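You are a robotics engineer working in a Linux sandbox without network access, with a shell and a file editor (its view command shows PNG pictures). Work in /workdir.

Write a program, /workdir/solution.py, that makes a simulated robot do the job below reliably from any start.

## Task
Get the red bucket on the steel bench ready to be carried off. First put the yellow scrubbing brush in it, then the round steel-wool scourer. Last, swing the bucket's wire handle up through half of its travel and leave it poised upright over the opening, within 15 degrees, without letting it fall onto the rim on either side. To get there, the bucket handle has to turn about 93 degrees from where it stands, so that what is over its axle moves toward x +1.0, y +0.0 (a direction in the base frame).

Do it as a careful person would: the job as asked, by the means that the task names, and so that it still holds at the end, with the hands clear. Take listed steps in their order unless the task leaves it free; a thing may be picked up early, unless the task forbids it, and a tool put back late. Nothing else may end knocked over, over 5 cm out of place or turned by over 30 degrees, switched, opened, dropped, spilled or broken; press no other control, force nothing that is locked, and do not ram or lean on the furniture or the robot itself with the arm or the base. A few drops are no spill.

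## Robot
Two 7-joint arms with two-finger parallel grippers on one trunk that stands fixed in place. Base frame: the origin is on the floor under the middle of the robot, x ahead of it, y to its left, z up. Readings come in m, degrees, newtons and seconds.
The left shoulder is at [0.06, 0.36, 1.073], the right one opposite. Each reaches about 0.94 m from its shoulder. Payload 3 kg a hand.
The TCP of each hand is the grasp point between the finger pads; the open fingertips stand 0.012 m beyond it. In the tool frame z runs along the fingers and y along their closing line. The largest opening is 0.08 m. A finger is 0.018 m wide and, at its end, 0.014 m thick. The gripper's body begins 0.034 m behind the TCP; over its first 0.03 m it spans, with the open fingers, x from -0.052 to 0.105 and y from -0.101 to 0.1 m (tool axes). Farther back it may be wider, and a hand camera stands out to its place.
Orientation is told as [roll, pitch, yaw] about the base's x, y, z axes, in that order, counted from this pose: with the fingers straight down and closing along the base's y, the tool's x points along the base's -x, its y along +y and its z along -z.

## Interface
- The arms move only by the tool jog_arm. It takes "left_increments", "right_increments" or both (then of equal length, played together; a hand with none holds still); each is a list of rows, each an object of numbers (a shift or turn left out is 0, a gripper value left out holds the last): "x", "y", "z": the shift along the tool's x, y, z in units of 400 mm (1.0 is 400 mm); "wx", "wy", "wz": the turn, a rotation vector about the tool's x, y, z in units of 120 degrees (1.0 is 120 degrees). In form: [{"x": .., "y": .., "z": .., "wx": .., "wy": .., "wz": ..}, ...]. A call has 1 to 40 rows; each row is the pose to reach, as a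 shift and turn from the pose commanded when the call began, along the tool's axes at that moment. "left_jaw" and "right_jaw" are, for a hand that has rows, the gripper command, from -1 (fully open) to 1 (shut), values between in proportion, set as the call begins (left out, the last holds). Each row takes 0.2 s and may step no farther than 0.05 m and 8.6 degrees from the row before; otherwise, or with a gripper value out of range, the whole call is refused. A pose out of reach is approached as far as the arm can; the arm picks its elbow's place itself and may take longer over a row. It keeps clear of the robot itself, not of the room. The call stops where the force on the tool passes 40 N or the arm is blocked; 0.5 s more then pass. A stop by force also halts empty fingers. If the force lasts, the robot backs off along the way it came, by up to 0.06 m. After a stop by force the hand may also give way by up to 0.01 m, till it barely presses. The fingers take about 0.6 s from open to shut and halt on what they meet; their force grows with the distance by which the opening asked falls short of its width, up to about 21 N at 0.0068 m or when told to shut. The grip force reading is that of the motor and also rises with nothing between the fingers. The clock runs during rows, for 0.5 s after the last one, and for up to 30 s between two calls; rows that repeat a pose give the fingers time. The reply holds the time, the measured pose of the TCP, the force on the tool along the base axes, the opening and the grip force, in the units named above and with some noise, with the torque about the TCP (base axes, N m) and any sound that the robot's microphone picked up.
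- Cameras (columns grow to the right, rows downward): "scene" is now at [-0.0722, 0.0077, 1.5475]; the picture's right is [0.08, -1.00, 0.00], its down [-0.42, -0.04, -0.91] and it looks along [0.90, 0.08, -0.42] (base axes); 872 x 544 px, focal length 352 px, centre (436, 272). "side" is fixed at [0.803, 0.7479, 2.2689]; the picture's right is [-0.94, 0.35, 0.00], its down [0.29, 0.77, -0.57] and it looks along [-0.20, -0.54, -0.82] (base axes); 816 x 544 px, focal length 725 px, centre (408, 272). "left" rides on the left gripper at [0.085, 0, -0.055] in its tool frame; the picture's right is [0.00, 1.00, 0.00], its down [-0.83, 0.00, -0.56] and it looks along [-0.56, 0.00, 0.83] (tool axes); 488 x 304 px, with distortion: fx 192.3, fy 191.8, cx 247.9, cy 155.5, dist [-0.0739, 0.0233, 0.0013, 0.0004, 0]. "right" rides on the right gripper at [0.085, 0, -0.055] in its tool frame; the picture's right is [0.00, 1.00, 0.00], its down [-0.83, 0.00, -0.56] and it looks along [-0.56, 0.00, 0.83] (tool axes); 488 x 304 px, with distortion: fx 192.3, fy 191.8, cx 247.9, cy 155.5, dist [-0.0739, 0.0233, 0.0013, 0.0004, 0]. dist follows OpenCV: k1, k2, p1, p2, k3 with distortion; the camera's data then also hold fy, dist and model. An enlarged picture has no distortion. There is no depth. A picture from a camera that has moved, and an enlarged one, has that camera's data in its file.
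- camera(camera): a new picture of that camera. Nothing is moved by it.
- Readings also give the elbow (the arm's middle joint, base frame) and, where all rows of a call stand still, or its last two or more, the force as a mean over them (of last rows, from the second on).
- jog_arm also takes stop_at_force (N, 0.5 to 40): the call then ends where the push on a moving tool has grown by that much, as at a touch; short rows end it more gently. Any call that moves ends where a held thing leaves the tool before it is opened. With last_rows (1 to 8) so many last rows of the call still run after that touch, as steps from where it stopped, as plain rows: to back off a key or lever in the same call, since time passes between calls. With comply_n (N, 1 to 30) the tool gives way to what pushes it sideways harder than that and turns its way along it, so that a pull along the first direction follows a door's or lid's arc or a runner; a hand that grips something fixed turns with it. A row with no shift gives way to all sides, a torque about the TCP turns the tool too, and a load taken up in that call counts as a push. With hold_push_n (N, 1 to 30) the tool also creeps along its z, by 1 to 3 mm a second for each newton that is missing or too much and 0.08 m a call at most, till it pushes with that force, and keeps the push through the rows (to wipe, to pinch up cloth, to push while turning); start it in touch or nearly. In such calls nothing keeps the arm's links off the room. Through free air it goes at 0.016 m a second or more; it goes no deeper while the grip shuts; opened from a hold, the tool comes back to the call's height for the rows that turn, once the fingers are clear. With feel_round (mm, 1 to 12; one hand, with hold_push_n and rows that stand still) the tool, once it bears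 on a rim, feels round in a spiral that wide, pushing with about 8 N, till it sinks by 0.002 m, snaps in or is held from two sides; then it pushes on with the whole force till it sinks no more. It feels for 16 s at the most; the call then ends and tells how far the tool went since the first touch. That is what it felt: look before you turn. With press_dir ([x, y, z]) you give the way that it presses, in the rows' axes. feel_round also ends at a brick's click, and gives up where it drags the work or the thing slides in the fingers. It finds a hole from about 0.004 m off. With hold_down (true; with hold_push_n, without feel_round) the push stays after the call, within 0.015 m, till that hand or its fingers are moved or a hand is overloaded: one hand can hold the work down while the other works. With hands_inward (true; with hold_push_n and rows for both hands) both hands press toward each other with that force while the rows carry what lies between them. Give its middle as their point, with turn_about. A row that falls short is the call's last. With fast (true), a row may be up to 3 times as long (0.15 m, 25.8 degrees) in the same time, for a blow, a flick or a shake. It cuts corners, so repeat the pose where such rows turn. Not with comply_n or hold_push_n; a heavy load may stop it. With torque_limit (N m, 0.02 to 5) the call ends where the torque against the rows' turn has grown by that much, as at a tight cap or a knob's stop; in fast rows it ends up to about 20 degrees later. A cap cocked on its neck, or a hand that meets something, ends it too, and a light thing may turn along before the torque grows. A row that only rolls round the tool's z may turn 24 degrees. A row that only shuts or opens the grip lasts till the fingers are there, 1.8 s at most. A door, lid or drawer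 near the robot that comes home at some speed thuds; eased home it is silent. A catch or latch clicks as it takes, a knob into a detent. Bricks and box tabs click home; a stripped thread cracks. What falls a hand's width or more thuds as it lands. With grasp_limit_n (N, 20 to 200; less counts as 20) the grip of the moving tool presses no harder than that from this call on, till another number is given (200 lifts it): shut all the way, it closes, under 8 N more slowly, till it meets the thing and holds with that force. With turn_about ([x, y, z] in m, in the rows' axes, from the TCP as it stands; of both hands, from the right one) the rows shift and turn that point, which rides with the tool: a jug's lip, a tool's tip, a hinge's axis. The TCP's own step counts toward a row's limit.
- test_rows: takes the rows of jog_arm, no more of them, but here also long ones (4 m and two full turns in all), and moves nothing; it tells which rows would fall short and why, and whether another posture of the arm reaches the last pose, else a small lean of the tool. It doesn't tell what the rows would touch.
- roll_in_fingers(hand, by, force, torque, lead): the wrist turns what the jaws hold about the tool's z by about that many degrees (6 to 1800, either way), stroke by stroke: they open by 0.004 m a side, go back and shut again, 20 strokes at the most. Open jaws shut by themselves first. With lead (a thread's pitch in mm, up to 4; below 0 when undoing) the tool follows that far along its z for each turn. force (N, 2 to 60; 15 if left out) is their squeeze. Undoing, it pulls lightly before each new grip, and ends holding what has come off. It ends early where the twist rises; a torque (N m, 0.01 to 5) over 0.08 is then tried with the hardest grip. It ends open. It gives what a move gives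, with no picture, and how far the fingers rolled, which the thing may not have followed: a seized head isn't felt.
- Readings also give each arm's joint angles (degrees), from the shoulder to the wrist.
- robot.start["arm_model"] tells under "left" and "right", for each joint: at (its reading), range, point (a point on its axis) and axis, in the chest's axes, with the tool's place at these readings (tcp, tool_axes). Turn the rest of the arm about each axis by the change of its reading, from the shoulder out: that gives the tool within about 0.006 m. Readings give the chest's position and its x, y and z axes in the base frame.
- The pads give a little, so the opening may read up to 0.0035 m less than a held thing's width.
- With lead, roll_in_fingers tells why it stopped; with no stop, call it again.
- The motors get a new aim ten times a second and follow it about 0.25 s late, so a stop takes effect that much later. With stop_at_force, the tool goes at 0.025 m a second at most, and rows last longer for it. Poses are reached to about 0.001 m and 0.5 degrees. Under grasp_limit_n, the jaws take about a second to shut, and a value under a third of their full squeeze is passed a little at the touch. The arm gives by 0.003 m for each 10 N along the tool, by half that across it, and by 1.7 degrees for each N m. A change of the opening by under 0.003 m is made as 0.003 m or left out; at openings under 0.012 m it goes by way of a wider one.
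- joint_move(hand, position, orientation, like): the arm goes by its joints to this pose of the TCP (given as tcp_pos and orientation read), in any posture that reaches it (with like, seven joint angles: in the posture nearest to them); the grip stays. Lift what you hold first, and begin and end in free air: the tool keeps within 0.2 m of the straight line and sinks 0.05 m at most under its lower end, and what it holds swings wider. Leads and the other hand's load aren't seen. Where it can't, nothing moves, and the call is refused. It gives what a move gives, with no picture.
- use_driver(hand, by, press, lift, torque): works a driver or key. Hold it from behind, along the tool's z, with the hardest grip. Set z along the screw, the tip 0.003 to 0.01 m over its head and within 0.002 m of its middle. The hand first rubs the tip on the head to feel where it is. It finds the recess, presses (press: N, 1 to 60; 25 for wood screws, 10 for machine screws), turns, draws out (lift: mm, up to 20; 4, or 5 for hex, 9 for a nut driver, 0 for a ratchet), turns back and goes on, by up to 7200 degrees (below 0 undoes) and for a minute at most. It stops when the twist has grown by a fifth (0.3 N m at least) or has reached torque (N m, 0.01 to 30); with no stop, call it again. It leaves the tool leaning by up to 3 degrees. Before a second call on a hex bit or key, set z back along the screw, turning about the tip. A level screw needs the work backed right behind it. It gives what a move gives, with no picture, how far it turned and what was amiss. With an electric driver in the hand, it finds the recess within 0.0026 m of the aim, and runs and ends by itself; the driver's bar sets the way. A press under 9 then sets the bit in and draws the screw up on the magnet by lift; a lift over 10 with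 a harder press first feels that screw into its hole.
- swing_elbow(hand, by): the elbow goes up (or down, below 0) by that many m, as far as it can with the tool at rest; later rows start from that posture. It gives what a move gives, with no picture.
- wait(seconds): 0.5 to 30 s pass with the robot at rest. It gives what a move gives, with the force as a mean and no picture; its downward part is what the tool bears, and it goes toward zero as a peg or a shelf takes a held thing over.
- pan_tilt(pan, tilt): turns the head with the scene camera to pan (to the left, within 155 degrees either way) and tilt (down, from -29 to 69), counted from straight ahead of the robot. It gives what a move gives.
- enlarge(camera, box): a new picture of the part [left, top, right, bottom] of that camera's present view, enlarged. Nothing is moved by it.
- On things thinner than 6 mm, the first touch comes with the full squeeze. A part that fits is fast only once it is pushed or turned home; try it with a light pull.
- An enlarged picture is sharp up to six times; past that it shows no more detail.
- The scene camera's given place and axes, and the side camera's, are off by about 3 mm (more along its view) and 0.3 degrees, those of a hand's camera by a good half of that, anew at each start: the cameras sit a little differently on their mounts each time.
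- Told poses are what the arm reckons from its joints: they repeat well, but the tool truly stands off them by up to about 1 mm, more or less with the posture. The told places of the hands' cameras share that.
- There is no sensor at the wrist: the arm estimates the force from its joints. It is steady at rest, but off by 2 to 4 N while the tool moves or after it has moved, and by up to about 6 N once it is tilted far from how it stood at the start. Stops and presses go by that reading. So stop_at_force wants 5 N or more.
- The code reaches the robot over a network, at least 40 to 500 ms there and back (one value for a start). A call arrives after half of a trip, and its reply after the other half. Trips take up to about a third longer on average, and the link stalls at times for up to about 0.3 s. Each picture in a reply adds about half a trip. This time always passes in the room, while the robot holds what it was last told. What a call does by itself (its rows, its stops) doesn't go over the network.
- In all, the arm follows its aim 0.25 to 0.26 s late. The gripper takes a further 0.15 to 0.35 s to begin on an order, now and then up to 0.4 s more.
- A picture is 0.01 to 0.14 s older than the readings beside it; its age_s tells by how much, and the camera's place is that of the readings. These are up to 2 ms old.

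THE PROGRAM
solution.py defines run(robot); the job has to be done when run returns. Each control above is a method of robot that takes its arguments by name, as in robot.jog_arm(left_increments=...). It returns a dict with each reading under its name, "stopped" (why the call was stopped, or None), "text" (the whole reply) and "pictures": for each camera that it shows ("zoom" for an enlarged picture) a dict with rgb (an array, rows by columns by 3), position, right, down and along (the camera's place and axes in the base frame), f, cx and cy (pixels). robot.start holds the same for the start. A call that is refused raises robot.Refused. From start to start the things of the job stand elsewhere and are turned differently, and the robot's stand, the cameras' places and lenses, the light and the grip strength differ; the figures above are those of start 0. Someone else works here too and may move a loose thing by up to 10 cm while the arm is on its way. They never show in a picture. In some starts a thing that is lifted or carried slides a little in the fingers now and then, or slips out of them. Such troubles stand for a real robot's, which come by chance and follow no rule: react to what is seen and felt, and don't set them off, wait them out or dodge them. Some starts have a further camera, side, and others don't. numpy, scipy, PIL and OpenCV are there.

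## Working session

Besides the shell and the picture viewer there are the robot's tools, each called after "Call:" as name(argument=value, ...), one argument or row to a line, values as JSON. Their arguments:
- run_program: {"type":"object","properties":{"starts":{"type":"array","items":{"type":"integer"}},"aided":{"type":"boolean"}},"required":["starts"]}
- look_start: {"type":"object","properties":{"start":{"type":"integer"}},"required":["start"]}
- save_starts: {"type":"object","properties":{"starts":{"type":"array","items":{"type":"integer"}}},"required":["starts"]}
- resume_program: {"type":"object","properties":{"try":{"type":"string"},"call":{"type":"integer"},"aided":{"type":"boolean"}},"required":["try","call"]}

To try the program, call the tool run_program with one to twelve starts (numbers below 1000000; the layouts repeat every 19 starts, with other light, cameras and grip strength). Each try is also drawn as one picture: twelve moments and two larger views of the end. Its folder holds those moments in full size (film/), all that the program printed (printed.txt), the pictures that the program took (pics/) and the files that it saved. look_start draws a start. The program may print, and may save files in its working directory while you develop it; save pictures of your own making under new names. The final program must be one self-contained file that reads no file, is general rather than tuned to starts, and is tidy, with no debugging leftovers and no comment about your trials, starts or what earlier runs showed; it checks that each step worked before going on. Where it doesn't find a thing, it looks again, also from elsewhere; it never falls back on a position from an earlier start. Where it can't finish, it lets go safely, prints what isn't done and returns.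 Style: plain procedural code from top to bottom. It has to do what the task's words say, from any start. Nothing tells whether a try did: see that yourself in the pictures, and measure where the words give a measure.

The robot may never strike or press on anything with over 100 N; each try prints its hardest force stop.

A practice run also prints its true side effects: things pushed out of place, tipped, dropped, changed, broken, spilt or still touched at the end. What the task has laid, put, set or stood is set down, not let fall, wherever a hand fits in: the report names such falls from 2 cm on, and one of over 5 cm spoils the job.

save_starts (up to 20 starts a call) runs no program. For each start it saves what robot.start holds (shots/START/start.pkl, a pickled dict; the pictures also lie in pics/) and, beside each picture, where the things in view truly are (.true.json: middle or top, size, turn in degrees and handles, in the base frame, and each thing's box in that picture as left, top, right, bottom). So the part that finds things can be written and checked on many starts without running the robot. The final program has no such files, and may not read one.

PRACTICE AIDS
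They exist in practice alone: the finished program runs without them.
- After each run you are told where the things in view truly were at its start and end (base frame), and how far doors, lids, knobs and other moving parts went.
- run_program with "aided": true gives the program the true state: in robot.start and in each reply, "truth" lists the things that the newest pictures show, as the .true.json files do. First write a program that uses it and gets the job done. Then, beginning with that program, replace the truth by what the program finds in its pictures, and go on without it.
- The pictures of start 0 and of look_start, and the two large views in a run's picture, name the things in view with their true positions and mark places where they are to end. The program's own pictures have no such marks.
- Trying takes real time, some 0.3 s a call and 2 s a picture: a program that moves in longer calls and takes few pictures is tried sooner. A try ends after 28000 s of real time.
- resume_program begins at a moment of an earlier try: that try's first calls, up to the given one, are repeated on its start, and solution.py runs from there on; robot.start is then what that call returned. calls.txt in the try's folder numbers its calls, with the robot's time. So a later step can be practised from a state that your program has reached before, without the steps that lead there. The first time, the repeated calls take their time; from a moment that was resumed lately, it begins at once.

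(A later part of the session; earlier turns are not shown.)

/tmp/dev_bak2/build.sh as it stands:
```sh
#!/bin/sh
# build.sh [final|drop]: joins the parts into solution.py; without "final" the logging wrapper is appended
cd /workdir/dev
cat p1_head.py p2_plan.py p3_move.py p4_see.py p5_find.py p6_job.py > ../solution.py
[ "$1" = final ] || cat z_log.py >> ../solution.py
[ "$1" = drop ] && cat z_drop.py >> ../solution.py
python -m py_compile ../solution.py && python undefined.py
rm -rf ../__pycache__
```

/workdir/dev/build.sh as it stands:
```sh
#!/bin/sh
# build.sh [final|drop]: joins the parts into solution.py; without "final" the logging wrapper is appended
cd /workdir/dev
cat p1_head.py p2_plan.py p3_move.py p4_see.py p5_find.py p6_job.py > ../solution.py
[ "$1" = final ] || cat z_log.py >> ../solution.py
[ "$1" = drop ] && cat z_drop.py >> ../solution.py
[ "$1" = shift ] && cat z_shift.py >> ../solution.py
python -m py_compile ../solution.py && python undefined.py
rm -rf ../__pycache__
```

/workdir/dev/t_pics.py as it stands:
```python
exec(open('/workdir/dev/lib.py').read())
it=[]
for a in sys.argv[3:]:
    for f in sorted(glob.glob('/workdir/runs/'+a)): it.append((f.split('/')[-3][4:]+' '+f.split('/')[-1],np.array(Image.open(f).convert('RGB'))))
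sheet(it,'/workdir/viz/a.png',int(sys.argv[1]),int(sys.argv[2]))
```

```bash
cd /workdir; grep -n -B8 -A22 'held thing left' runs/018_start58/out.txt | cut -c1-200; grep -l 'held thing left' runs/*/out.txt; grep -h 'held thing left' runs/*/out.txt | cut -c1-140
```

```text
94-      recognise the scourer (<view 25>) [0.7458, 0.2138, 0.852] 0.1600 0.6000 {middle [0.7458, 0.2138, 0.8695], yaw 0.0000, roll 0.0000, match 0.9588} -> {middle [0.7478, 0.2103, 0.8695], yaw 0.000
95-      #51 t135 jog_arm left 4 [0.7466, 0.2104, 0.8727] F [0.0, 1.6, -0.3] w 0.08  
96-      recognise the scourer (<view 26>) [0.7468, 0.2109, 0.848] 0.0080 0.6000 {middle [0.7468, 0.2109, 0.8695], yaw 0.0000, roll 0.0000, match 0.9261} -> None
97-      recognise the scourer (<view 26>) [0.7468, 0.2109, 0.852] 0.0080 0.6000 {middle [0.7468, 0.2109, 0.8695], yaw 0.0000, roll 0.0000, match 0.9261} -> {middle [0.7464, 0.2121, 0.8695], yaw 0.000
98-      recognise the scourer (<view 26>) [0.7468, 0.2109, 0.856] 0.0080 0.6000 {middle [0.7468, 0.2109, 0.8695], yaw 0.0000, roll 0.0000, match 0.9261} -> {middle [0.7431, 0.2134, 0.8735], yaw 0.000
99-      recognise the scourer (<view 26>) [0.7468, 0.2109, 0.86] 0.0080 0.6000 {middle [0.7468, 0.2109, 0.8695], yaw 0.0000, roll 0.0000, match 0.9261} -> {middle [0.7377, 0.2164, 0.8775], yaw 0.0000
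100-    approach -> ({middle [0.7468, 0.2109, 0.8695], yaw 0.0000, roll 0.0000, match 0.9261}, True)
101-       TRUTH steel scourer [0.745, 0.212, 0.873] -18.0 1 
102:    #53 t137 jog_arm left 6 [0.7468, 0.2106, 0.8728] F [-1.3, 1.2, 0.0] w 0.0435 !! stopped in row 4 (left hand): the held thing left the tool; the commanded pose is now the measured one 
103-       TRUTH steel scourer [0.745, 0.213, 1.167] -18.0 1 
104-    #54 t141 jog_arm left 16 [0.747, 0.2112, 1.1669] F [-1.6, 0.0, 0.0] w 0.0378  
105-  pick_up -> {price 0.0231, fault 0.0000, hand left, opening 0.0800}
106-  lower_into_bucket...
107-    >>>> BELIEF SHIFTED [0.066 0.045 0.   ]
108-    plan_lowering  left <(6, 4)> -> {price 0.2740, fault 0.0000, hand left}
109-       TRUTH steel scourer [0.79, 0.124, 1.167] -104.0 11 
110-    #55 t148 joint_move left  [0.789, 0.1218, 1.1675] F [-0.4, 1.1, 0.1] w 0.0378  
111-       TRUTH steel scourer [0.812, 0.026, 1.173] 172.0 20 
112-    #56 t150 joint_move left  [0.8103, 0.0263, 1.1722] F [0.3, 0.7, 0.2] w 0.0378  
113-    fit_bucket (<view 27>) [0.9175, -0.0024, 0.8519] -> [0.8517, -0.0471, 0.8519]
114-    fit_handle <view 27> [0.8517, -0.0471, 0.8519] <(80,)> 1.6084 -> {facing 3.1509, bail 1.6084}
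115-    plan_lowering  left <(6, 4)> -> {price 0.2284, fault 0.0000, hand left}
116-       TRUTH steel scourer [0.791, 0.023, 1.168] 167.0 18 
117-    #58 t160 joint_move left  [0.7891, 0.024, 1.1675] F [-0.2, -0.4, 0.1] w 0.0378  
118-       TRUTH steel scourer [0.771, 0.025, 1.174] 163.0 24 
119-    #59 t160 joint_move left  [0.7686, 0.0261, 1.1743] F [1.1, 0.7, -0.8] w 0.0378  
120-       TRUTH steel scourer [0.77, 0.025, 1.175] 163.0 24 
121-    fit_bucket (<view 28>) [0.8517, -0.0471, 0.8519] -> [0.8521, -0.0471, 0.8519]
122-       TRUTH steel scourer [0.856, -0.002, 1.074] 159.0 32 
123-    #61 t167 jog_arm left 9 [0.8542, -0.001, 1.0733] F [0.2, 0.2, -0.1] w 0.0378  
124-       TRUTH steel scourer [0.856, -0.002, 1.075] 159.0 32 
runs/013_start42/out.txt
runs/018_start58/out.txt
    #71 t174 jog_arm left 6 [0.8211, 0.262, 0.8725] F [0.7, 1.4, -0.7] w 0.0512 !! stopped in row 3 (left hand): the held thing left the too
    #53 t137 jog_arm left 6 [0.7468, 0.2106, 0.8728] F [-1.3, 1.2, 0.0] w 0.0435 !! stopped in row 4 (left hand): the held thing left the to
```

```bash
cd /workdir; dev/build.sh final; grep -n -i -E 'truth|debug|pickle|open\(|start [0-9]|trial|staged|_say' solution.py; wc -l solution.py; awk 'length>120' solution.py | wc -l; sed -n 1,42p solution.py; tail -22 solution.py
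```

```text
unused globals set()
1215 solution.py
0
"""Put the brush and then the scourer into the bucket, and stand the bucket's handle upright."""
import warnings

import cv2
import numpy as np
from scipy.ndimage import map_coordinates
from scipy.optimize import least_squares
from scipy.spatial.transform import Rotation as Rot

BRUSH, SCOURER = "the brush", "the scourer"
HANDS = ("left", "right")

# Sizes of the things, in metres and radians. Heights count from the bench top.
RIM_HEIGHT = 0.265
RIM_RADIUS = 0.138
PIVOT_HEIGHT = 0.245
BAIL_RADIUS = 0.146
GRIP_RADIUS = 0.0105
BRUSH_RESTS = ((0.0, 0.042), (1.85, 0.026), (-1.85, 0.026))  # its roll, and the height of its middle
PLATE_UNDERSIDE = -0.0166  # where its bristles begin, from its middle
SCOURER_RADIUS = 0.036
SCOURER_HEIGHT = 0.035
CLUTTER_HEIGHT = 0.1

# The robot. The hand camera's place and its right, down and along are in the tool frame.
JAW_SPAN = 0.08
FINGER_BALLS = 6
CAMERA_PLACE = np.array([0.085, 0.0, -0.055])
CAMERA_AXES = np.array([[0.0, 1.0, 0.0], [-0.83, 0.0, -0.56], [-0.56, 0.0, 0.83]])
PARKED = np.radians([-20.0, -25, 0, 105, 0, 90, -20])

LEAST_MATCH = {BRUSH: 0.3, SCOURER: 0.6}
LEAST_MATCH_IN_BUCKET = 0.38
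LIGHT_IN_BUCKET = np.float32([1.15, 1, 1])
GREATEST_FAULT = 0.025
SWING_OPENING = 0.07
STANDOFF = 0.06
TRAVEL_HEIGHT = 0.27
UPRIGHT_WITHIN = np.radians(7)
NO_BALLS = np.zeros((0, 4))
UP = np.array([0.0, 0.0, 1.0])
FINGERS_DOWN = np.diag([-1.0, 1.0, -1.0])
            job["robot"].wait(seconds=2)
        if check_handle(job, hand) and abs(bucket["bail"]) < UPRIGHT_WITHIN:
            return True
    return False


def run(robot):
    job = {"robot": robot, "reading": robot.start, "bucket": None, "ridge": NO_BALLS,
           "arms": {hand: arm_of(robot.start, hand) for hand in HANDS}}
    left_to_do = ["put the brush in the bucket", "put the scourer in the bucket", "stand the handle upright"]
    park(job)
    if survey_bucket(job) and stow(job, BRUSH):
        left_to_do.pop(0)
        if stow(job, SCOURER):
            left_to_do.pop(0)
            if raise_handle(job):
                left_to_do.pop(0)
    park(job)
    if left_to_do:
        print("Not done: " + "; ".join(left_to_do) + ".")
    else:
        print("The brush and the scourer are in the bucket, and its handle stands upright.")
```

Call:
run_program(
  starts=[62,63,64,65,66,67,68,69,70,71,72,73],
)

```text
start 62: the program ran to its end; ended at 217 s after 77 calls; force stops 0; side effects: none; picture: runs/019_start62/film.png
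truly, at the start (base frame, m): scrubbing brush middle [0.608, -0.301, 0.897], turned -169.0 degrees; bucket middle [0.705, 0.149, 0.987], turned -90.0 degrees; steel scourer middle [0.604, 0.427, 0.872], turned 100.0 degrees; bucket handle middle [0.572, 0.149, 1.093], turned to 93.0 degrees (shut 93.0, open -93.0)
truly, at the end (base frame, m): scrubbing brush middle [0.705, 0.152, 0.901], turned 24.0 degrees; bucket middle [0.706, 0.149, 0.987], turned -90.0 degrees; steel scourer middle [0.736, 0.085, 0.89], turned -5.0 degrees; bucket handle middle [0.705, 0.149, 1.233], turned to 0.4 degrees (shut 93.0, open -93.0)
truly, parts that move: bucket handle turns from 93 (shut) to -93 (open) degrees: 93 at the start, 0.4 to 93 on the way, 0.4 at the end; utensil drawer slides from 0 (shut) to 400 (open) mm: 0 at the start, 0 to 0 on the way, 0 at the end; cutlery drawer slides from 0 (shut) to 400 (open) mm: 0 at the start, 0 to 0 on the way, 0 at the end; dish soap pump slides from 0 (shut) to 20 (open) mm: -0 at the start, -0 to -0 on the way, -0 at the end
The brush and the scourer are in the bucket, and its handle stands upright.

start 63: the program ran to its end; ended at 297 s after 101 calls; force stops 0; side effects: none; picture: runs/019_start63/film.png
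truly, at the start (base frame, m): scrubbing brush middle [0.747, -0.383, 0.897], turned -6.0 degrees; bucket middle [0.805, 0.099, 0.987], turned -90.0 degrees; steel scourer middle [0.942, 0.395, 0.872], turned 50.0 degrees; bucket handle middle [0.672, 0.099, 1.093], turned to 93.0 degrees (shut 93.0, open -93.0)
truly, at the end (base frame, m): scrubbing brush middle [0.83, 0.11, 0.901], turned -147.0 degrees; bucket middle [0.814, 0.1, 0.987], turned -90.0 degrees; steel scourer middle [0.749, 0.151, 0.895], turned 54.0 degrees; bucket handle middle [0.81, 0.1, 1.233], turned to 1.9 degrees (shut 93.0, open -93.0)
truly, parts that move: bucket handle turns from 93 (shut) to -93 (open) degrees: 93 at the start, 1.9 to 93 on the way, 1.9 at the end; utensil drawer slides from 0 (shut) to 400 (open) mm: 0 at the start, 0 to 0 on the way, 0 at the end; cutlery drawer slides from 0 (shut) to 400 (open) mm: 0 at the start, 0 to 0 on the way, 0 at the end
The brush and the scourer are in the bucket, and its handle stands upright.

start 64: the program ran to its end; ended at 195 s after 68 calls; force stops 0; side effects: none; picture: runs/019_start64/film.png
truly, at the start (base frame, m): scrubbing brush middle [0.55, -0.288, 0.897], turned -146.0 degrees; bucket middle [0.655, 0.049, 0.987], turned -90.0 degrees; steel scourer middle [0.521, 0.133, 0.872], turned 151.0 degrees; bucket handle middle [0.522, 0.049, 1.093], turned to 93.0 degrees (shut 93.0, open -93.0)
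truly, at the end (base frame, m): scrubbing brush middle [0.647, 0.05, 0.901], turned -136.0 degrees; bucket middle [0.656, 0.049, 0.987], turned -90.0 degrees; steel scourer middle [0.692, -0.01, 0.888], turned -59.0 degrees; bucket handle middle [0.655, 0.049, 1.233], turned to 0.4 degrees (shut 93.0, open -93.0)
truly, parts that move: bucket handle turns from 93 (shut) to -93 (open) degrees: 93 at the start, 0.4 to 93 on the way, 0.4 at the end; utensil drawer slides from 0 (shut) to 400 (open) mm: 0 at the start, 0 to 0 on the way, 0 at the end; towel drawer slides from 0 (shut) to 400 (open) mm: 0 at the start, 0 to 0 on the way, 0 at the end; dish soap pump slides from 0 (shut) to 20 (open) mm: -0 at the start, -0 to -0 on the way, -0 at the end
The brush and the scourer are in the bucket, and its handle stands upright.

start 65: the program ran to its end; ended at 199 s after 70 calls; force stops 1, the hardest at 40 N; side effects: none; picture: runs/019_start65/film.png
truly, at the start (base frame, m): scrubbing brush middle [0.688, -0.366, 0.897], turned 64.0 degrees; bucket middle [0.755, 0.1, 0.987], turned -90.0 degrees; steel scourer middle [0.645, 0.193, 0.872], turned 105.0 degrees; bucket handle middle [0.623, 0.1, 1.093], turned to 93.0 degrees (shut 93.0, open -93.0)
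truly, at the end (base frame, m): scrubbing brush middle [0.751, 0.107, 0.901], turned -139.0 degrees; bucket middle [0.758, 0.1, 0.987], turned -90.0 degrees; steel scourer middle [0.794, 0.045, 0.876], turned 17.0 degrees; bucket handle middle [0.759, 0.1, 1.233], turned to -0.3 degrees (shut 93.0, open -93.0)
truly, parts that move: bucket handle turns from 93 (shut) to -93 (open) degrees: 93 at the start, -0.3 to 93 on the way, -0.3 at the end; utensil drawer slides from 0 (shut) to 400 (open) mm: 0 at the start, 0 to 0 on the way, 0 at the end; cutlery drawer slides from 0 (shut) to 400 (open) mm: 0 at the start, 0 to 0 on the way, 0 at the end; dish soap pump slides from 0 (shut) to 20 (open) mm: -0 at the start, -0 to -0 on the way, -0 at the end
The brush and the scourer are in the bucket, and its handle stands upright.

start 66: the program ran to its end; ended at 218 s after 74 calls; force stops 0; side effects: none; picture: runs/019_start66/film.png
truly, at the start (base frame, m): scrubbing brush middle [0.769, -0.238, 0.897], turned 56.0 degrees; bucket middle [0.655, 0.049, 0.987], turned -90.0 degrees; steel scourer middle [0.748, 0.348, 0.872], turned 170.0 degrees; bucket handle middle [0.522, 0.049, 1.093], turned to 93.0 degrees (shut 93.0, open -93.0)
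truly, at the end (base frame, m): scrubbing brush middle [0.643, 0.051, 0.901], turned 33.0 degrees; bucket middle [0.656, 0.049, 0.987], turned -90.0 degrees; steel scourer middle [0.683, -0.01, 0.876], turned -52.0 degrees; bucket handle middle [0.654, 0.049, 1.233], turned to 1.1 degrees (shut 93.0, open -93.0)
truly, parts that move: bucket handle turns from 93 (shut) to -93 (open) degrees: 93 at the start, 1.1 to 93 on the way, 1.1 at the end; sanitiser pump slides from 0 (shut) to 20 (open) mm: -0 at the start, -0 to -0 on the way, -0 at the end; dish soap pump slides from 0 (shut) to 20 (open) mm: -0 at the start, -0 to -0 on the way, -0 at the end; utensil drawer slides from 0 (shut) to 400 (open) mm: 0 at the start, 0 to 0 on the way, 0 at the end
The brush and the scourer are in the bucket, and its handle stands upright.

start 67: the program ran to its end; ended at 211 s after 74 calls; force stops 0; side effects: none; picture: runs/019_start67/film.png
truly, at the start (base frame, m): scrubbing brush middle [0.761, -0.402, 0.897], turned 151.0 degrees; bucket middle [0.805, 0.149, 0.987], turned -90.0 degrees; steel scourer middle [0.93, 0.448, 0.872], turned -86.0 degrees; bucket handle middle [0.672, 0.149, 1.093], turned to 93.0 degrees (shut 93.0, open -93.0)
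truly, at the end (base frame, m): scrubbing brush middle [0.814, 0.195, 0.901], turned -3.0 degrees; bucket middle [0.806, 0.15, 0.987], turned -90.0 degrees; steel scourer middle [0.769, 0.082, 0.891], turned 3.0 degrees; bucket handle middle [0.806, 0.15, 1.233], turned to -0.2 degrees (shut 93.0, open -93.0)
truly, parts that move: bucket handle turns from 93 (shut) to -93 (open) degrees: 93 at the start, -0.2 to 93 on the way, -0.2 at the end; utensil drawer slides from 0 (shut) to 400 (open) mm: 0 at the start, 0 to 0 on the way, 0 at the end; cutlery drawer slides from 0 (shut) to 400 (open) mm: 0 at the start, 0 to 0 on the way, 0 at the end
The brush and the scourer are in the bucket, and its handle stands upright.

start 68: the program ran to its end; ended at 200 s after 70 calls; force stops 0; side effects: none; picture: runs/019_start68/film.png
truly, at the start (base frame, m): scrubbing brush middle [0.711, -0.241, 0.897], turned 54.0 degrees; bucket middle [0.805, 0.099, 0.987], turned -90.0 degrees; steel scourer middle [0.667, 0.278, 0.872], turned -91.0 degrees; bucket handle middle [0.672, 0.099, 1.093], turned to 93.0 degrees (shut 93.0, open -93.0)
truly, at the end (base frame, m): scrubbing brush middle [0.816, 0.107, 0.901], turned -153.0 degrees; bucket middle [0.807, 0.1, 0.987], turned -90.0 degrees; steel scourer middle [0.823, 0.037, 0.876], turned -168.0 degrees; bucket handle middle [0.808, 0.1, 1.233], turned to -0.4 degrees (shut 93.0, open -93.0)
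truly, parts that move: bucket handle turns from 93 (shut) to -93 (open) degrees: 93 at the start, -0.4 to 93 on the way, -0.4 at the end; utensil drawer slides from 0 (shut) to 400 (open) mm: 0 at the start, 0 to 0 on the way, 0 at the end; towel drawer slides from 0 (shut) to 400 (open) mm: 0 at the start, 0 to 0 on the way, 0 at the end
The brush and the scourer are in the bucket, and its handle stands upright.

start 69: the program ran to its end; ended at 253 s after 81 calls; force stops 0; side effects: none; picture: runs/019_start69/film.png
truly, at the start (base frame, m): scrubbing brush middle [0.732, -0.542, 0.897], turned -106.0 degrees; bucket middle [0.805, -0.001, 0.987], turned -90.0 degrees; steel scourer middle [0.735, 0.277, 0.872], turned 78.0 degrees; bucket handle middle [0.672, -0.001, 1.093], turned to 93.0 degrees (shut 93.0, open -93.0)
truly, at the end (base frame, m): scrubbing brush middle [0.805, -0.001, 0.901], turned 17.0 degrees; bucket middle [0.806, -0.001, 0.987], turned -90.0 degrees; steel scourer middle [0.846, -0.063, 0.891], turned 100.0 degrees; bucket handle middle [0.801, -0.001, 1.233], turned to 2.2 degrees (shut 93.0, open -93.0)
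truly, parts that move: bucket handle turns from 93 (shut) to -93 (open) degrees: 93 at the start, 2.2 to 93 on the way, 2.2 at the end; utensil drawer slides from 0 (shut) to 400 (open) mm: 0 at the start, 0 to 0 on the way, 0 at the end; cutlery drawer slides from 0 (shut) to 400 (open) mm: 0 at the start, 0 to 0 on the way, 0 at the end
The brush and the scourer are in the bucket, and its handle stands upright.

start 70: the program ran to its end; ended at 219 s after 70 calls; force stops 0; side effects: none; picture: runs/019_start70/film.png
truly, at the start (base frame, m): scrubbing brush middle [0.662, -0.15, 0.897], turned 42.0 degrees; bucket middle [0.755, 0.099, 0.987], turned -90.0 degrees; steel scourer middle [0.668, 0.282, 0.872], turned -86.0 degrees; bucket handle middle [0.622, 0.099, 1.093], turned to 93.0 degrees (shut 93.0, open -93.0)
truly, at the end (base frame, m): scrubbing brush middle [0.748, 0.096, 0.901], turned -148.0 degrees; bucket middle [0.756, 0.099, 0.987], turned -90.0 degrees; steel scourer middle [0.794, 0.051, 0.876], turned -169.0 degrees; bucket handle middle [0.753, 0.099, 1.233], turned to 1.1 degrees (shut 93.0, open -93.0)
truly, parts that move: bucket handle turns from 93 (shut) to -93 (open) degrees: 93 at the start, 1.1 to 93 on the way, 1.1 at the end; utensil drawer slides from 0 (shut) to 400 (open) mm: 0 at the start, 0 to 0 on the way, 0 at the end; towel drawer slides from 0 (shut) to 400 (open) mm: 0 at the start, 0 to 0 on the way, 0 at the end; dish soap pump slides from 0 (shut) to 20 (open) mm: -0 at the start, -0 to -0 on the way, -0 at the end
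The brush and the scourer are in the bucket, and its handle stands upright.

start 71: the program ran to its end; ended at 217 s after 76 calls; force stops 0; side effects: none; picture: runs/019_start71/film.png
truly, at the start (base frame, m): scrubbing brush middle [0.588, -0.267, 0.897], turned 136.0 degrees; bucket middle [0.655, 0.049, 0.987], turned -90.0 degrees; steel scourer middle [0.695, 0.296, 0.872], turned 6.0 degrees; bucket handle middle [0.522, 0.049, 1.093], turned to 93.0 degrees (shut 93.0, open -93.0)
truly, at the end (base frame, m): scrubbing brush middle [0.65, 0.05, 0.901], turned 158.0 degrees; bucket middle [0.656, 0.049, 0.987], turned -90.0 degrees; steel scourer middle [0.673, -0.017, 0.892], turned -177.0 degrees; bucket handle middle [0.654, 0.049, 1.233], turned to 0.8 degrees (shut 93.0, open -93.0)
truly, parts that move: bucket handle turns from 93 (shut) to -93 (open) degrees: 93 at the start, 0.8 to 93 on the way, 0.8 at the end; utensil drawer slides from 0 (shut) to 400 (open) mm: 0 at the start, 0 to 0 on the way, 0 at the end; towel drawer slides from 0 (shut) to 400 (open) mm: 0 at the start, 0 to 0 on the way, 0 at the end; dish soap pump slides from 0 (shut) to 20 (open) mm: -0 at the start, -0 to -0 on the way, -0 at the end
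The brush and the scourer are in the bucket, and its handle stands upright.

start 72: the program ran to its end; ended at 198 s after 69 calls; force stops 0; side effects: none; picture: runs/019_start72/film.png
truly, at the start (base frame, m): scrubbing brush middle [0.613, -0.57, 0.897], turned 150.0 degrees; bucket middle [0.705, -0.001, 0.987], turned -90.0 degrees; steel scourer middle [0.723, 0.186, 0.872], turned 75.0 degrees; bucket handle middle [0.572, -0.001, 1.093], turned to 93.0 degrees (shut 93.0, open -93.0)
truly, at the end (base frame, m): scrubbing brush middle [0.698, 0.001, 0.901], turned -147.0 degrees; bucket middle [0.707, -0.001, 0.987], turned -90.0 degrees; steel scourer middle [0.744, -0.055, 0.876], turned 13.0 degrees; bucket handle middle [0.709, -0.001, 1.233], turned to -1.2 degrees (shut 93.0, open -93.0)
truly, parts that move: bucket handle turns from 93 (shut) to -93 (open) degrees: 93 at the start, -1.2 to 93 on the way, -1.2 at the end; cutlery drawer slides from 0 (shut) to 400 (open) mm: 0 at the start, 0 to 0 on the way, 0 at the end; utensil drawer slides from 0 (shut) to 400 (open) mm: 0 at the start, 0 to 0 on the way, 0 at the end; dish soap pump slides from 0 (shut) to 20 (open) mm: -0 at the start, -0 to -0 on the way, -0 at the end
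The brush and the scourer are in the bucket, and its handle stands upright.

start 73: the program ran to its end; ended at 200 s after 69 calls; force stops 0; side effects: none; picture: runs/019_start73/film.png
truly, at the start (base frame, m): scrubbing brush middle [0.689, -0.383, 0.897], turned 163.0 degrees; bucket middle [0.755, 0.049, 0.987], turned -90.0 degrees; steel scourer middle [0.699, 0.255, 0.872], turned 33.0 degrees; bucket handle middle [0.622, 0.049, 1.093], turned to 93.0 degrees (shut 93.0, open -93.0)
truly, at the end (base frame, m): scrubbing brush middle [0.752, 0.063, 0.901], turned -110.0 degrees; bucket middle [0.756, 0.049, 0.987], turned -90.0 degrees; steel scourer middle [0.811, 0.014, 0.876], turned 89.0 degrees; bucket handle middle [0.755, 0.049, 1.233], turned to 0.5 degrees (shut 93.0, open -93.0)
truly, parts that move: bucket handle turns from 93 (shut) to -93 (open) degrees: 93 at the start, 0.5 to 93 on the way, 0.5 at the end; utensil drawer slides from 0 (shut) to 400 (open) mm: 0 at the start, 0 to 0 on the way, 0 at the end; cutlery drawer slides from 0 (shut) to 400 (open) mm: 0 at the start, 0 to 0 on the way, 0 at the end; towel drawer slides from 0 (shut) to 400 (open) mm: 0 at the start, 0 to 0 on the way, 0 at the end; dish soap pump slides from 0 (shut) to 20 (open) mm: -0 at the start, -0 to -0 on the way, -0 at the end
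The brush and the scourer are in the bucket, and its handle stands upright.
```

```bash
cd /workdir; cp solution.py dev/good_019.py; cat runs/019_start65/calls.txt | tr '\n' ';'; echo; echo; cat runs/019_start63/calls.txt | tr '\n' ';'; python dev/t_pics.py 5 380 '019_start65/pics/0[4-9]*left.png' '019_start63/pics/0[4-9]*left.png' '019_start63/pics/1*left.png'  '019_start63/pics/1*right.png'; dev/build.sh
```

```text
1 1.9 s joint_move;2 4.1 s joint_move;3 4.2 s camera;4 4.4 s enlarge;5 4.5 s camera;6 4.6 s camera;7 6.0 s camera;8 6.5 s camera;9 6.6 s camera;10 6.7 s camera;11 20.4 s jog_arm;12 22.3 s joint_move;13 22.4 s camera;14 22.9 s camera;15 35.0 s jog_arm;16 35.1 s camera;17 40.3 s jog_arm;18 40.4 s camera;19 43.2 s jog_arm;20 47.0 s jog_arm;21 58.8 s joint_move;22 61.1 s joint_move;23 61.2 s camera;24 72.4 s jog_arm;25 72.5 s camera;26 74.9 s jog_arm;27 79.0 s jog_arm;28 81.0 s jog_arm;29 83.0 s joint_move;30 83.1 s camera;31 83.6 s enlarge;32 92.2 s joint_move;33 94.8 s joint_move;34 94.9 s camera;35 95.3 s camera;36 95.5 s camera;37 95.6 s camera;38 103.1 s jog_arm;39 105.1 s joint_move;40 105.2 s camera;41 105.7 s camera;42 116.5 s jog_arm;43 116.6 s camera;44 119.8 s jog_arm;45 119.9 s camera;46 121.4 s jog_arm;47 125.2 s jog_arm;48 132.5 s joint_move;49 132.6 s camera;50 142.1 s jog_arm;51 142.2 s camera;52 144.5 s jog_arm;53 147.1 s jog_arm;54 148.7 s jog_arm;55 151.4 s joint_move;56 151.5 s camera;57 152.0 s enlarge;58 158.1 s camera;59 171.0 s jog_arm;60 173.4 s joint_move;61 175.8 s joint_move;62 175.9 s camera;63 176.4 s camera;64 191.2 s jog_arm;65 193.2 s jog_arm;66 195.8 s wait;67 195.9 s camera;68 198.8 s joint_move;69 198.9 s camera;70 199.0 s enlarge;

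1 1.9 s joint_move;2 4.3 s joint_move;3 4.4 s camera;4 4.7 s enlarge;5 4.8 s camera;6 5.0 s camera;7 6.5 s camera;8 6.9 s camera;9 7.1 s camera;10 7.2 s camera;11 20.5 s jog_arm;12 23.0 s joint_move;13 23.1 s camera;14 23.5 s camera;15 35.5 s jog_arm;16 35.6 s camera;17 40.8 s jog_arm;18 40.9 s camera;19 43.5 s jog_arm;20 47.4 s jog_arm;21 59.4 s joint_move;22 61.4 s joint_move;23 63.2 s joint_move;24 63.3 s camera;25 73.1 s jog_arm;26 73.2 s camera;27 75.5 s jog_arm;28 78.0 s jog_arm;29 80.0 s jog_arm;30 82.0 s joint_move;31 82.0 s camera;32 82.6 s enlarge;33 91.3 s joint_move;34 93.9 s joint_move;35 94.0 s camera;36 94.5 s camera;37 94.6 s camera;38 94.8 s camera;39 101.8 s jog_arm;40 104.4 s joint_move;41 107.1 s joint_move;42 107.2 s camera;43 107.7 s camera;44 118.1 s jog_arm;45 118.2 s camera;46 121.4 s jog_arm;47 121.5 s camera;48 124.0 s jog_arm;49 128.1 s jog_arm;50 134.2 s joint_move;51 134.2 s camera;52 143.0 s jog_arm;53 143.1 s camera;54 145.5 s jog_arm;55 147.9 s jog_arm;56 149.5 s jog_arm;57 151.8 s joint_move;58 151.9 s camera;59 152.4 s enlarge;60 158.6 s camera;61 171.7 s jog_arm;62 177.9 s joint_move;63 180.5 s joint_move;64 180.6 s camera;65 181.1 s camera;66 195.9 s jog_arm;67 198.0 s jog_arm;68 200.6 s wait;69 200.7 s camera;70 203.9 s joint_move;71 204.0 s camera;72 204.2 s enlarge;73 204.7 s camera;74 217.9 s jog_arm;75 224.5 s joint_move;76 227.5 s joint_move;77 227.6 s camera;78 228.0 s camera;79 242.4 s jog_arm;80 243.5 s jog_arm;81 245.5 s jog_arm;82 248.1 s wait;83 248.2 s camera;84 251.2 s joint_move;85 251.3 s camera;86 251.5 s enlarge;87 251.9 s camera;88 263.4 s jog_arm;89 269.7 s joint_move;90 272.7 s joint_move;91 272.8 s camera;92 273.2 s camera;93 287.1 s jog_arm;94 288.9 s jog_arm;95 290.9 s jog_arm;96 293.5 s wait;97 293.6 s camera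;98 296.6 s joint_move;99 296.7 s camera;100 296.9 s enlarge;unused globals set()
```

View /workdir/viz/a.png

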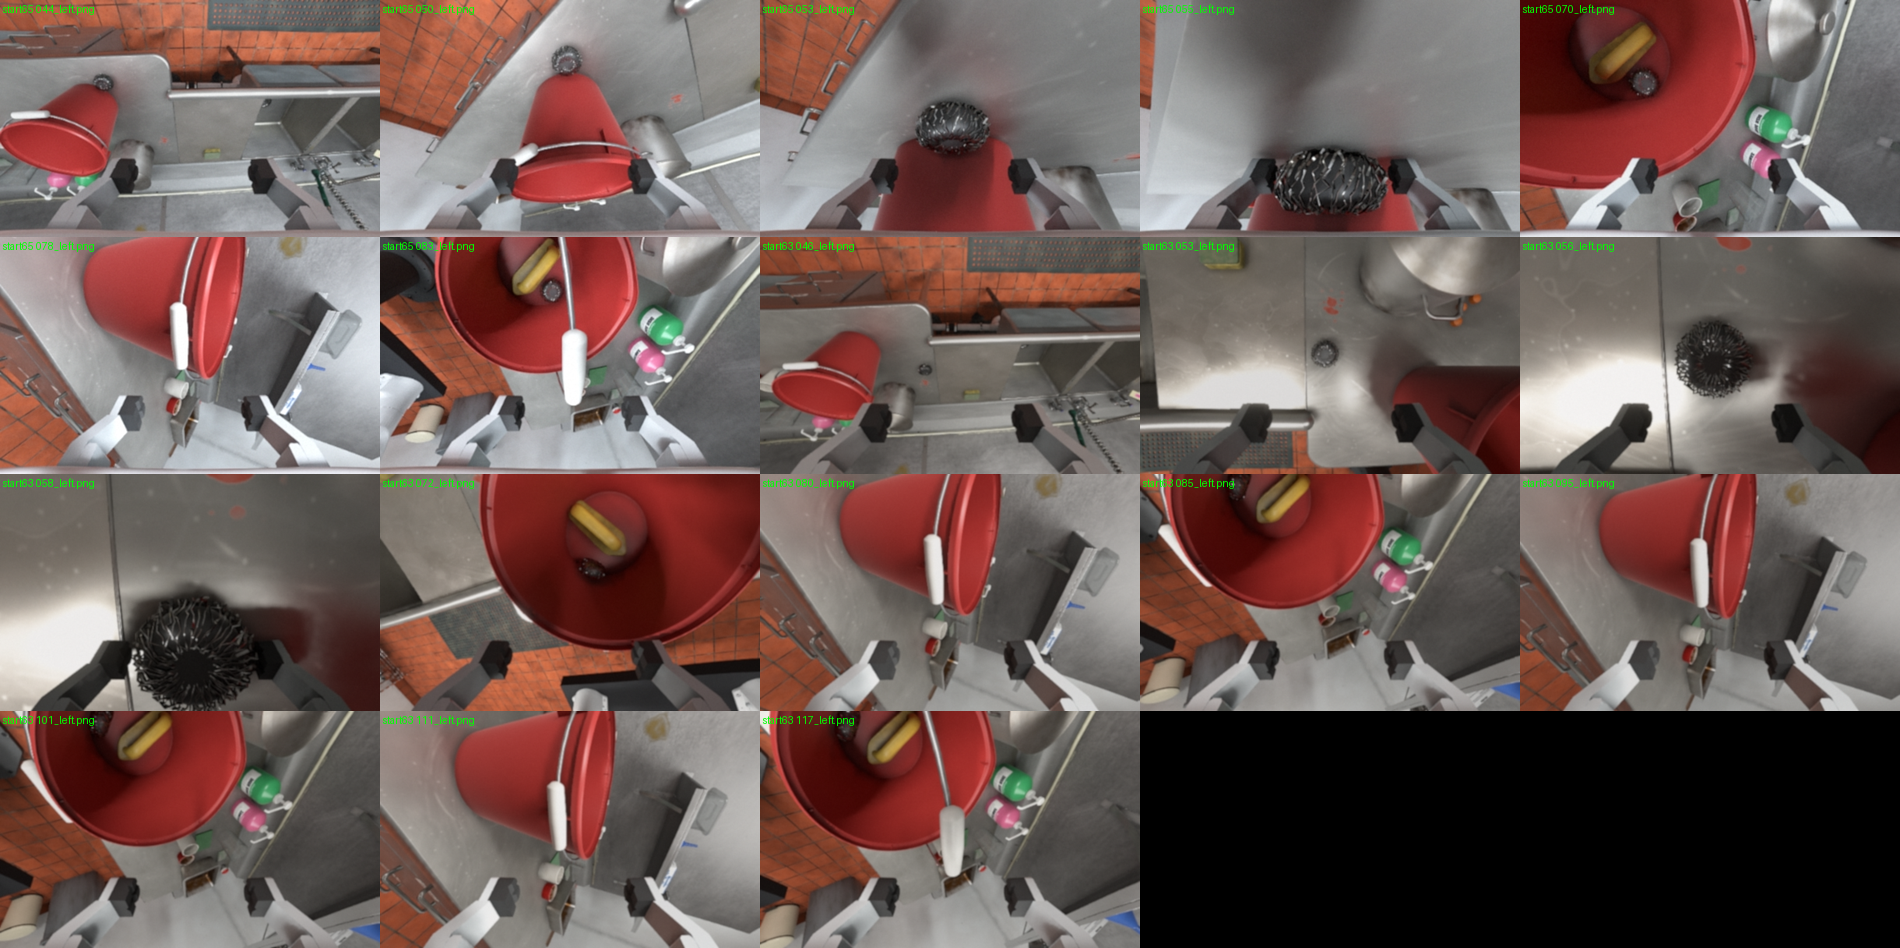

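Call:
run_program(
  starts=[65,63],
  aided=true,
)

```text
start 65: the program ran to its end; ended at 222 s after 77 calls; force stops 0; side effects: none; picture: runs/020_start65/film.png
truly, at the start (base frame, m): scrubbing brush middle [0.688, -0.366, 0.897], turned 64.0 degrees; bucket middle [0.755, 0.1, 0.987], turned -90.0 degrees; steel scourer middle [0.645, 0.193, 0.872], turned 105.0 degrees; bucket handle middle [0.623, 0.1, 1.093], turned to 93.0 degrees (shut 93.0, open -93.0)
truly, at the end (base frame, m): scrubbing brush middle [0.759, 0.112, 0.901], turned -148.0 degrees; bucket middle [0.758, 0.099, 0.987], turned -90.0 degrees; steel scourer middle [0.786, 0.041, 0.876], turned 29.0 degrees; bucket handle middle [0.759, 0.099, 1.233], turned to -0.5 degrees (shut 93.0, open -93.0)
truly, parts that move: bucket handle turns from 93 (shut) to -93 (open) degrees: 93 at the start, -0.5 to 93 on the way, -0.5 at the end; utensil drawer slides from 0 (shut) to 400 (open) mm: 0 at the start, 0 to 0 on the way, 0 at the end; cutlery drawer slides from 0 (shut) to 400 (open) mm: 0 at the start, 0 to 0 on the way, 0 at the end; dish soap pump slides from 0 (shut) to 20 (open) mm: -0 at the start, -0 to -0 on the way, -0 at the end
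The brush and the scourer are in the bucket, and its handle stands upright.

start 63: the program ran to its end; ended at 253 s after 88 calls; force stops 0; side effects: none; picture: runs/020_start63/film.png
truly, at the start (base frame, m): scrubbing brush middle [0.747, -0.383, 0.897], turned -6.0 degrees; bucket middle [0.805, 0.099, 0.987], turned -90.0 degrees; steel scourer middle [0.942, 0.395, 0.872], turned 50.0 degrees; bucket handle middle [0.672, 0.099, 1.093], turned to 93.0 degrees (shut 93.0, open -93.0)
truly, at the end (base frame, m): scrubbing brush middle [0.833, 0.109, 0.901], turned -153.0 degrees; bucket middle [0.817, 0.1, 0.987], turned -90.0 degrees; steel scourer middle [0.825, 0.172, 0.892], turned 155.0 degrees; bucket handle middle [0.805, 0.1, 1.232], turned to 5.3 degrees (shut 93.0, open -93.0)
truly, parts that move: bucket handle turns from 93 (shut) to -93 (open) degrees: 93 at the start, 5.3 to 93 on the way, 5.3 at the end; utensil drawer slides from 0 (shut) to 400 (open) mm: 0 at the start, 0 to 0 on the way, 0 at the end; cutlery drawer slides from 0 (shut) to 400 (open) mm: 0 at the start, 0 to 0 on the way, 0 at the end
The brush and the scourer are in the bucket, and its handle stands upright.
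```

```bash
cd /workdir; sed -n '/survey_bucket\.\.\./,/survey_bucket ->/p' runs/020_start63/out.txt | cut -c1-190;  grep -E 'fit_bucket' runs/020_start63/out.txt | cut -c1-120 | head -30; sed -n '/raise_handle\.\.\./,$p' runs/020_start63/out.txt | cut -c1-200
```

```text
survey_bucket...
  spot_bucket <view 0> -> [0.801, 0.1016, 0.8573]
  fit_bucket (<view 1>, <view 2>, <view 3>) [0.801, 0.1016, 0.8573] -> [0.8006, 0.1001, 0.8578]
  fit_bucket (<view 0>) [0.8006, 0.1001, 0.8578] -> [0.8002, 0.1015, 0.8578]
  fit_bucket (<view 1>) [0.8006, 0.1001, 0.8578] -> [0.7963, 0.1007, 0.86]
  fit_handle <view 1> [0.7963, 0.1007, 0.86] <(240,)> <(97,)> -> {facing 3.1445, bail 1.6175}
survey_bucket -> True
  fit_bucket (<view 1>, <view 2>, <view 3>) [0.801, 0.1016, 0.8573] -> [0.8006, 0.1001, 0.8578]
  fit_bucket (<view 0>) [0.8006, 0.1001, 0.8578] -> [0.8002, 0.1015, 0.8578]
  fit_bucket (<view 1>) [0.8006, 0.1001, 0.8578] -> [0.7963, 0.1007, 0.86]
    fit_bucket (<view 4>) [0.8002, 0.1015, 0.8578] -> [0.8001, 0.1014, 0.8578]
    fit_bucket (<view 8>) [0.8002, 0.1015, 0.8578] -> [0.7997, 0.1013, 0.8578]
    fit_bucket (<view 12>) [0.8002, 0.1015, 0.8578] -> [0.7991, 0.1016, 0.8578]
    fit_bucket (<view 13>) [0.8002, 0.1015, 0.8578] -> [0.7995, 0.1016, 0.8578]
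    fit_bucket (<view 14>) [0.8006, 0.1001, 0.8578] -> [0.8034, 0.1033, 0.8578]
    fit_bucket (<view 16>) [0.8002, 0.1015, 0.8578] -> [0.8003, 0.1015, 0.8578]
    fit_bucket (<view 20>) [0.8002, 0.1015, 0.8578] -> [0.8001, 0.1018, 0.8578]
    fit_bucket (<view 24>) [0.8002, 0.1015, 0.8578] -> [0.7999, 0.1016, 0.8578]
    fit_bucket (<view 25>) [0.8002, 0.1015, 0.8578] -> [0.8005, 0.1017, 0.8578]
    fit_bucket (<view 26>) [0.8025, 0.1022, 0.8578] -> [0.7997, 0.1015, 0.8579]
  fit_bucket (<view 28>) [0.8002, 0.1015, 0.8578] -> [0.8001, 0.1018, 0.8578]
  fit_bucket (<view 29>) [0.8002, 0.1015, 0.8578] -> [0.8013, 0.1018, 0.8578]
  fit_bucket (<view 30>) [0.8006, 0.1017, 0.8578] -> [0.7951, 0.1088, 0.8578]
    fit_bucket (<view 31>) [0.7969, 0.1064, 0.8578] -> [0.8055, 0.1075, 0.8578]
    fit_bucket (<view 33>) [0.8026, 0.1072, 0.8578] -> [0.8029, 0.1014, 0.8597]
  fit_bucket (<view 34>) [0.8002, 0.1015, 0.8578] -> [0.8065, 0.1023, 0.8578]
  fit_bucket (<view 35>) [0.8002, 0.1015, 0.8578] -> [0.8064, 0.1021, 0.8578]
  fit_bucket (<view 36>) [0.8026, 0.1072, 0.8578] -> [0.8003, 0.1091, 0.8578]
    fit_bucket (<view 37>) [0.8011, 0.1085, 0.8578] -> [0.8105, 0.1074, 0.8578]
    fit_bucket (<view 39>) [0.8073, 0.1077, 0.8578] -> [0.8091, 0.1012, 0.8598]
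raise_handle...
  fit_bucket (<view 28>) [0.8002, 0.1015, 0.8578] -> [0.8001, 0.1018, 0.8578]
  plan_swing  left -> {price 0.0211, fault 0.0000, hand left}
  plan_swing  right -> {price 0.0426, fault 0.0000, hand right}
  #63 t172 jog_arm left 5 [0.7425, 0.1178, 1.1979] F [-0.1, -1.1, 1.7] w 0.0697  
  #64 t179 joint_move left  [0.6777, -0.0698, 1.2092] F [1.8, 0.3, 0.1] w 0.0697  
  #65 t181 joint_move left  [0.5609, 0.1021, 1.1573] F [4.3, -2.3, -0.1] w 0.0697  
  fit_bucket (<view 29>) [0.8002, 0.1015, 0.8578] -> [0.8013, 0.1018, 0.8578]
  fit_bucket (<view 30>) [0.8006, 0.1017, 0.8578] -> [0.7951, 0.1088, 0.8578]
  fit_handle <view 30> [0.7969, 0.1064, 0.8578] <(40,)> <(60,)> -> {facing 3.1586, bail 1.6330}
     TRUTH scrubbing brush [0.827, 0.109, 0.901] -153.0 0 
     TRUTH bucket [0.811, 0.1, 0.987] -90.0 0 
     TRUTH steel scourer [0.819, 0.172, 0.892] 155.0 64 
     TRUTH bucket handle [0.678, 0.1, 1.093] None None 93.0
  #68 t197 jog_arm left 38 [0.8201, 0.1077, 1.2587] F [-0.7, -1.0, 0.3] w 0.0697  
  #69 t199 jog_arm left 7 [0.7762, 0.1185, 1.2924] F [0.4, -1.3, 0.7] w 0.0697  
  #70 t201 wait right  [0.462, -0.5061, 1.3535] F [0.9, 0.9, -0.6] w 0.0797  
  check_handle... left
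    fit_bucket (<view 31>) [0.7969, 0.1064, 0.8578] -> [0.8055, 0.1075, 0.8578]
    fit_handle <view 31> [0.8026, 0.1072, 0.8578] <(40,)> <(193,)> -> {facing 3.1565, bail 1.6597}
    #72 t204 joint_move left  [0.4614, 0.5066, 1.3538] F [-0.6, -0.9, -0.1] w 0.0697  
    fit_bucket (<view 33>) [0.8026, 0.1072, 0.8578] -> [0.8029, 0.1014, 0.8597]
    fit_handle <view 33> [0.8029, 0.1014, 0.8597] <(29,)> <(29,)> -> {facing 3.1415, bail 1.6197}
  check_handle -> True
  fit_bucket (<view 34>) [0.8002, 0.1015, 0.8578] -> [0.8065, 0.1023, 0.8578]
  plan_swing  left -> {price 0.0151, fault 0.0000, hand left}
  plan_swing  right -> {price 0.0831, fault 0.0017, hand right}
  #76 t219 jog_arm left 5 [0.4617, 0.5064, 1.3539] F [-0.4, -1.2, 0.2] w 0.0697  
  #77 t226 joint_move left  [0.7001, 0.582, 1.2014] F [2.0, -0.2, 0.1] w 0.0697  
  #78 t229 joint_move left  [0.56, 0.1009, 1.1458] F [2.8, 0.6, 2.0] w 0.0697  
  fit_bucket (<view 35>) [0.8002, 0.1015, 0.8578] -> [0.8064, 0.1021, 0.8578]
  fit_bucket (<view 36>) [0.8026, 0.1072, 0.8578] -> [0.8003, 0.1091, 0.8578]
  fit_handle <view 36> [0.8011, 0.1085, 0.8578] <(40,)> <(60,)> -> {facing 3.1522, bail 1.6270}
     TRUTH scrubbing brush [0.833, 0.109, 0.901] -153.0 0 
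     TRUTH bucket [0.817, 0.1, 0.987] -90.0 0 
     TRUTH steel scourer [0.825, 0.172, 0.892] 155.0 64 
     TRUTH bucket handle [0.788, 0.1, 1.23] None None 12.9
  #81 t244 jog_arm left 40 [0.8033, 0.1086, 1.2581] F [0.0, -1.0, 2.6] w 0.0697  
     TRUTH bucket handle [0.805, 0.1, 1.232] None None 5.3
  #82 t245 jog_arm left 3 [0.8231, 0.1085, 1.2583] F [0.2, -0.9, 2.2] w 0.0697  
  #83 t247 jog_arm left 7 [0.7804, 0.1203, 1.2929] F [1.9, -1.5, 1.1] w 0.0697  
  #84 t250 wait right  [0.462, -0.5062, 1.3535] F [2.1, 0.1, 1.4] w 0.0797  
  check_handle... left
    fit_bucket (<view 37>) [0.8011, 0.1085, 0.8578] -> [0.8105, 0.1074, 0.8578]
    fit_handle <view 37> [0.8073, 0.1077, 0.8578] <(40,)> <(193,)> -> {facing 3.1480, bail 0.0587}
    #86 t253 joint_move left  [0.4622, 0.5064, 1.3541] F [0.8, 0.4, 0.6] w 0.0697  
    fit_bucket (<view 39>) [0.8073, 0.1077, 0.8578] -> [0.8091, 0.1012, 0.8598]
    fit_handle <view 39> [0.8091, 0.1012, 0.8598] <(29,)> <(29,)> -> {facing 3.1465, bail 0.0937}
  check_handle -> True
raise_handle -> True
real time 324.624386548996
```

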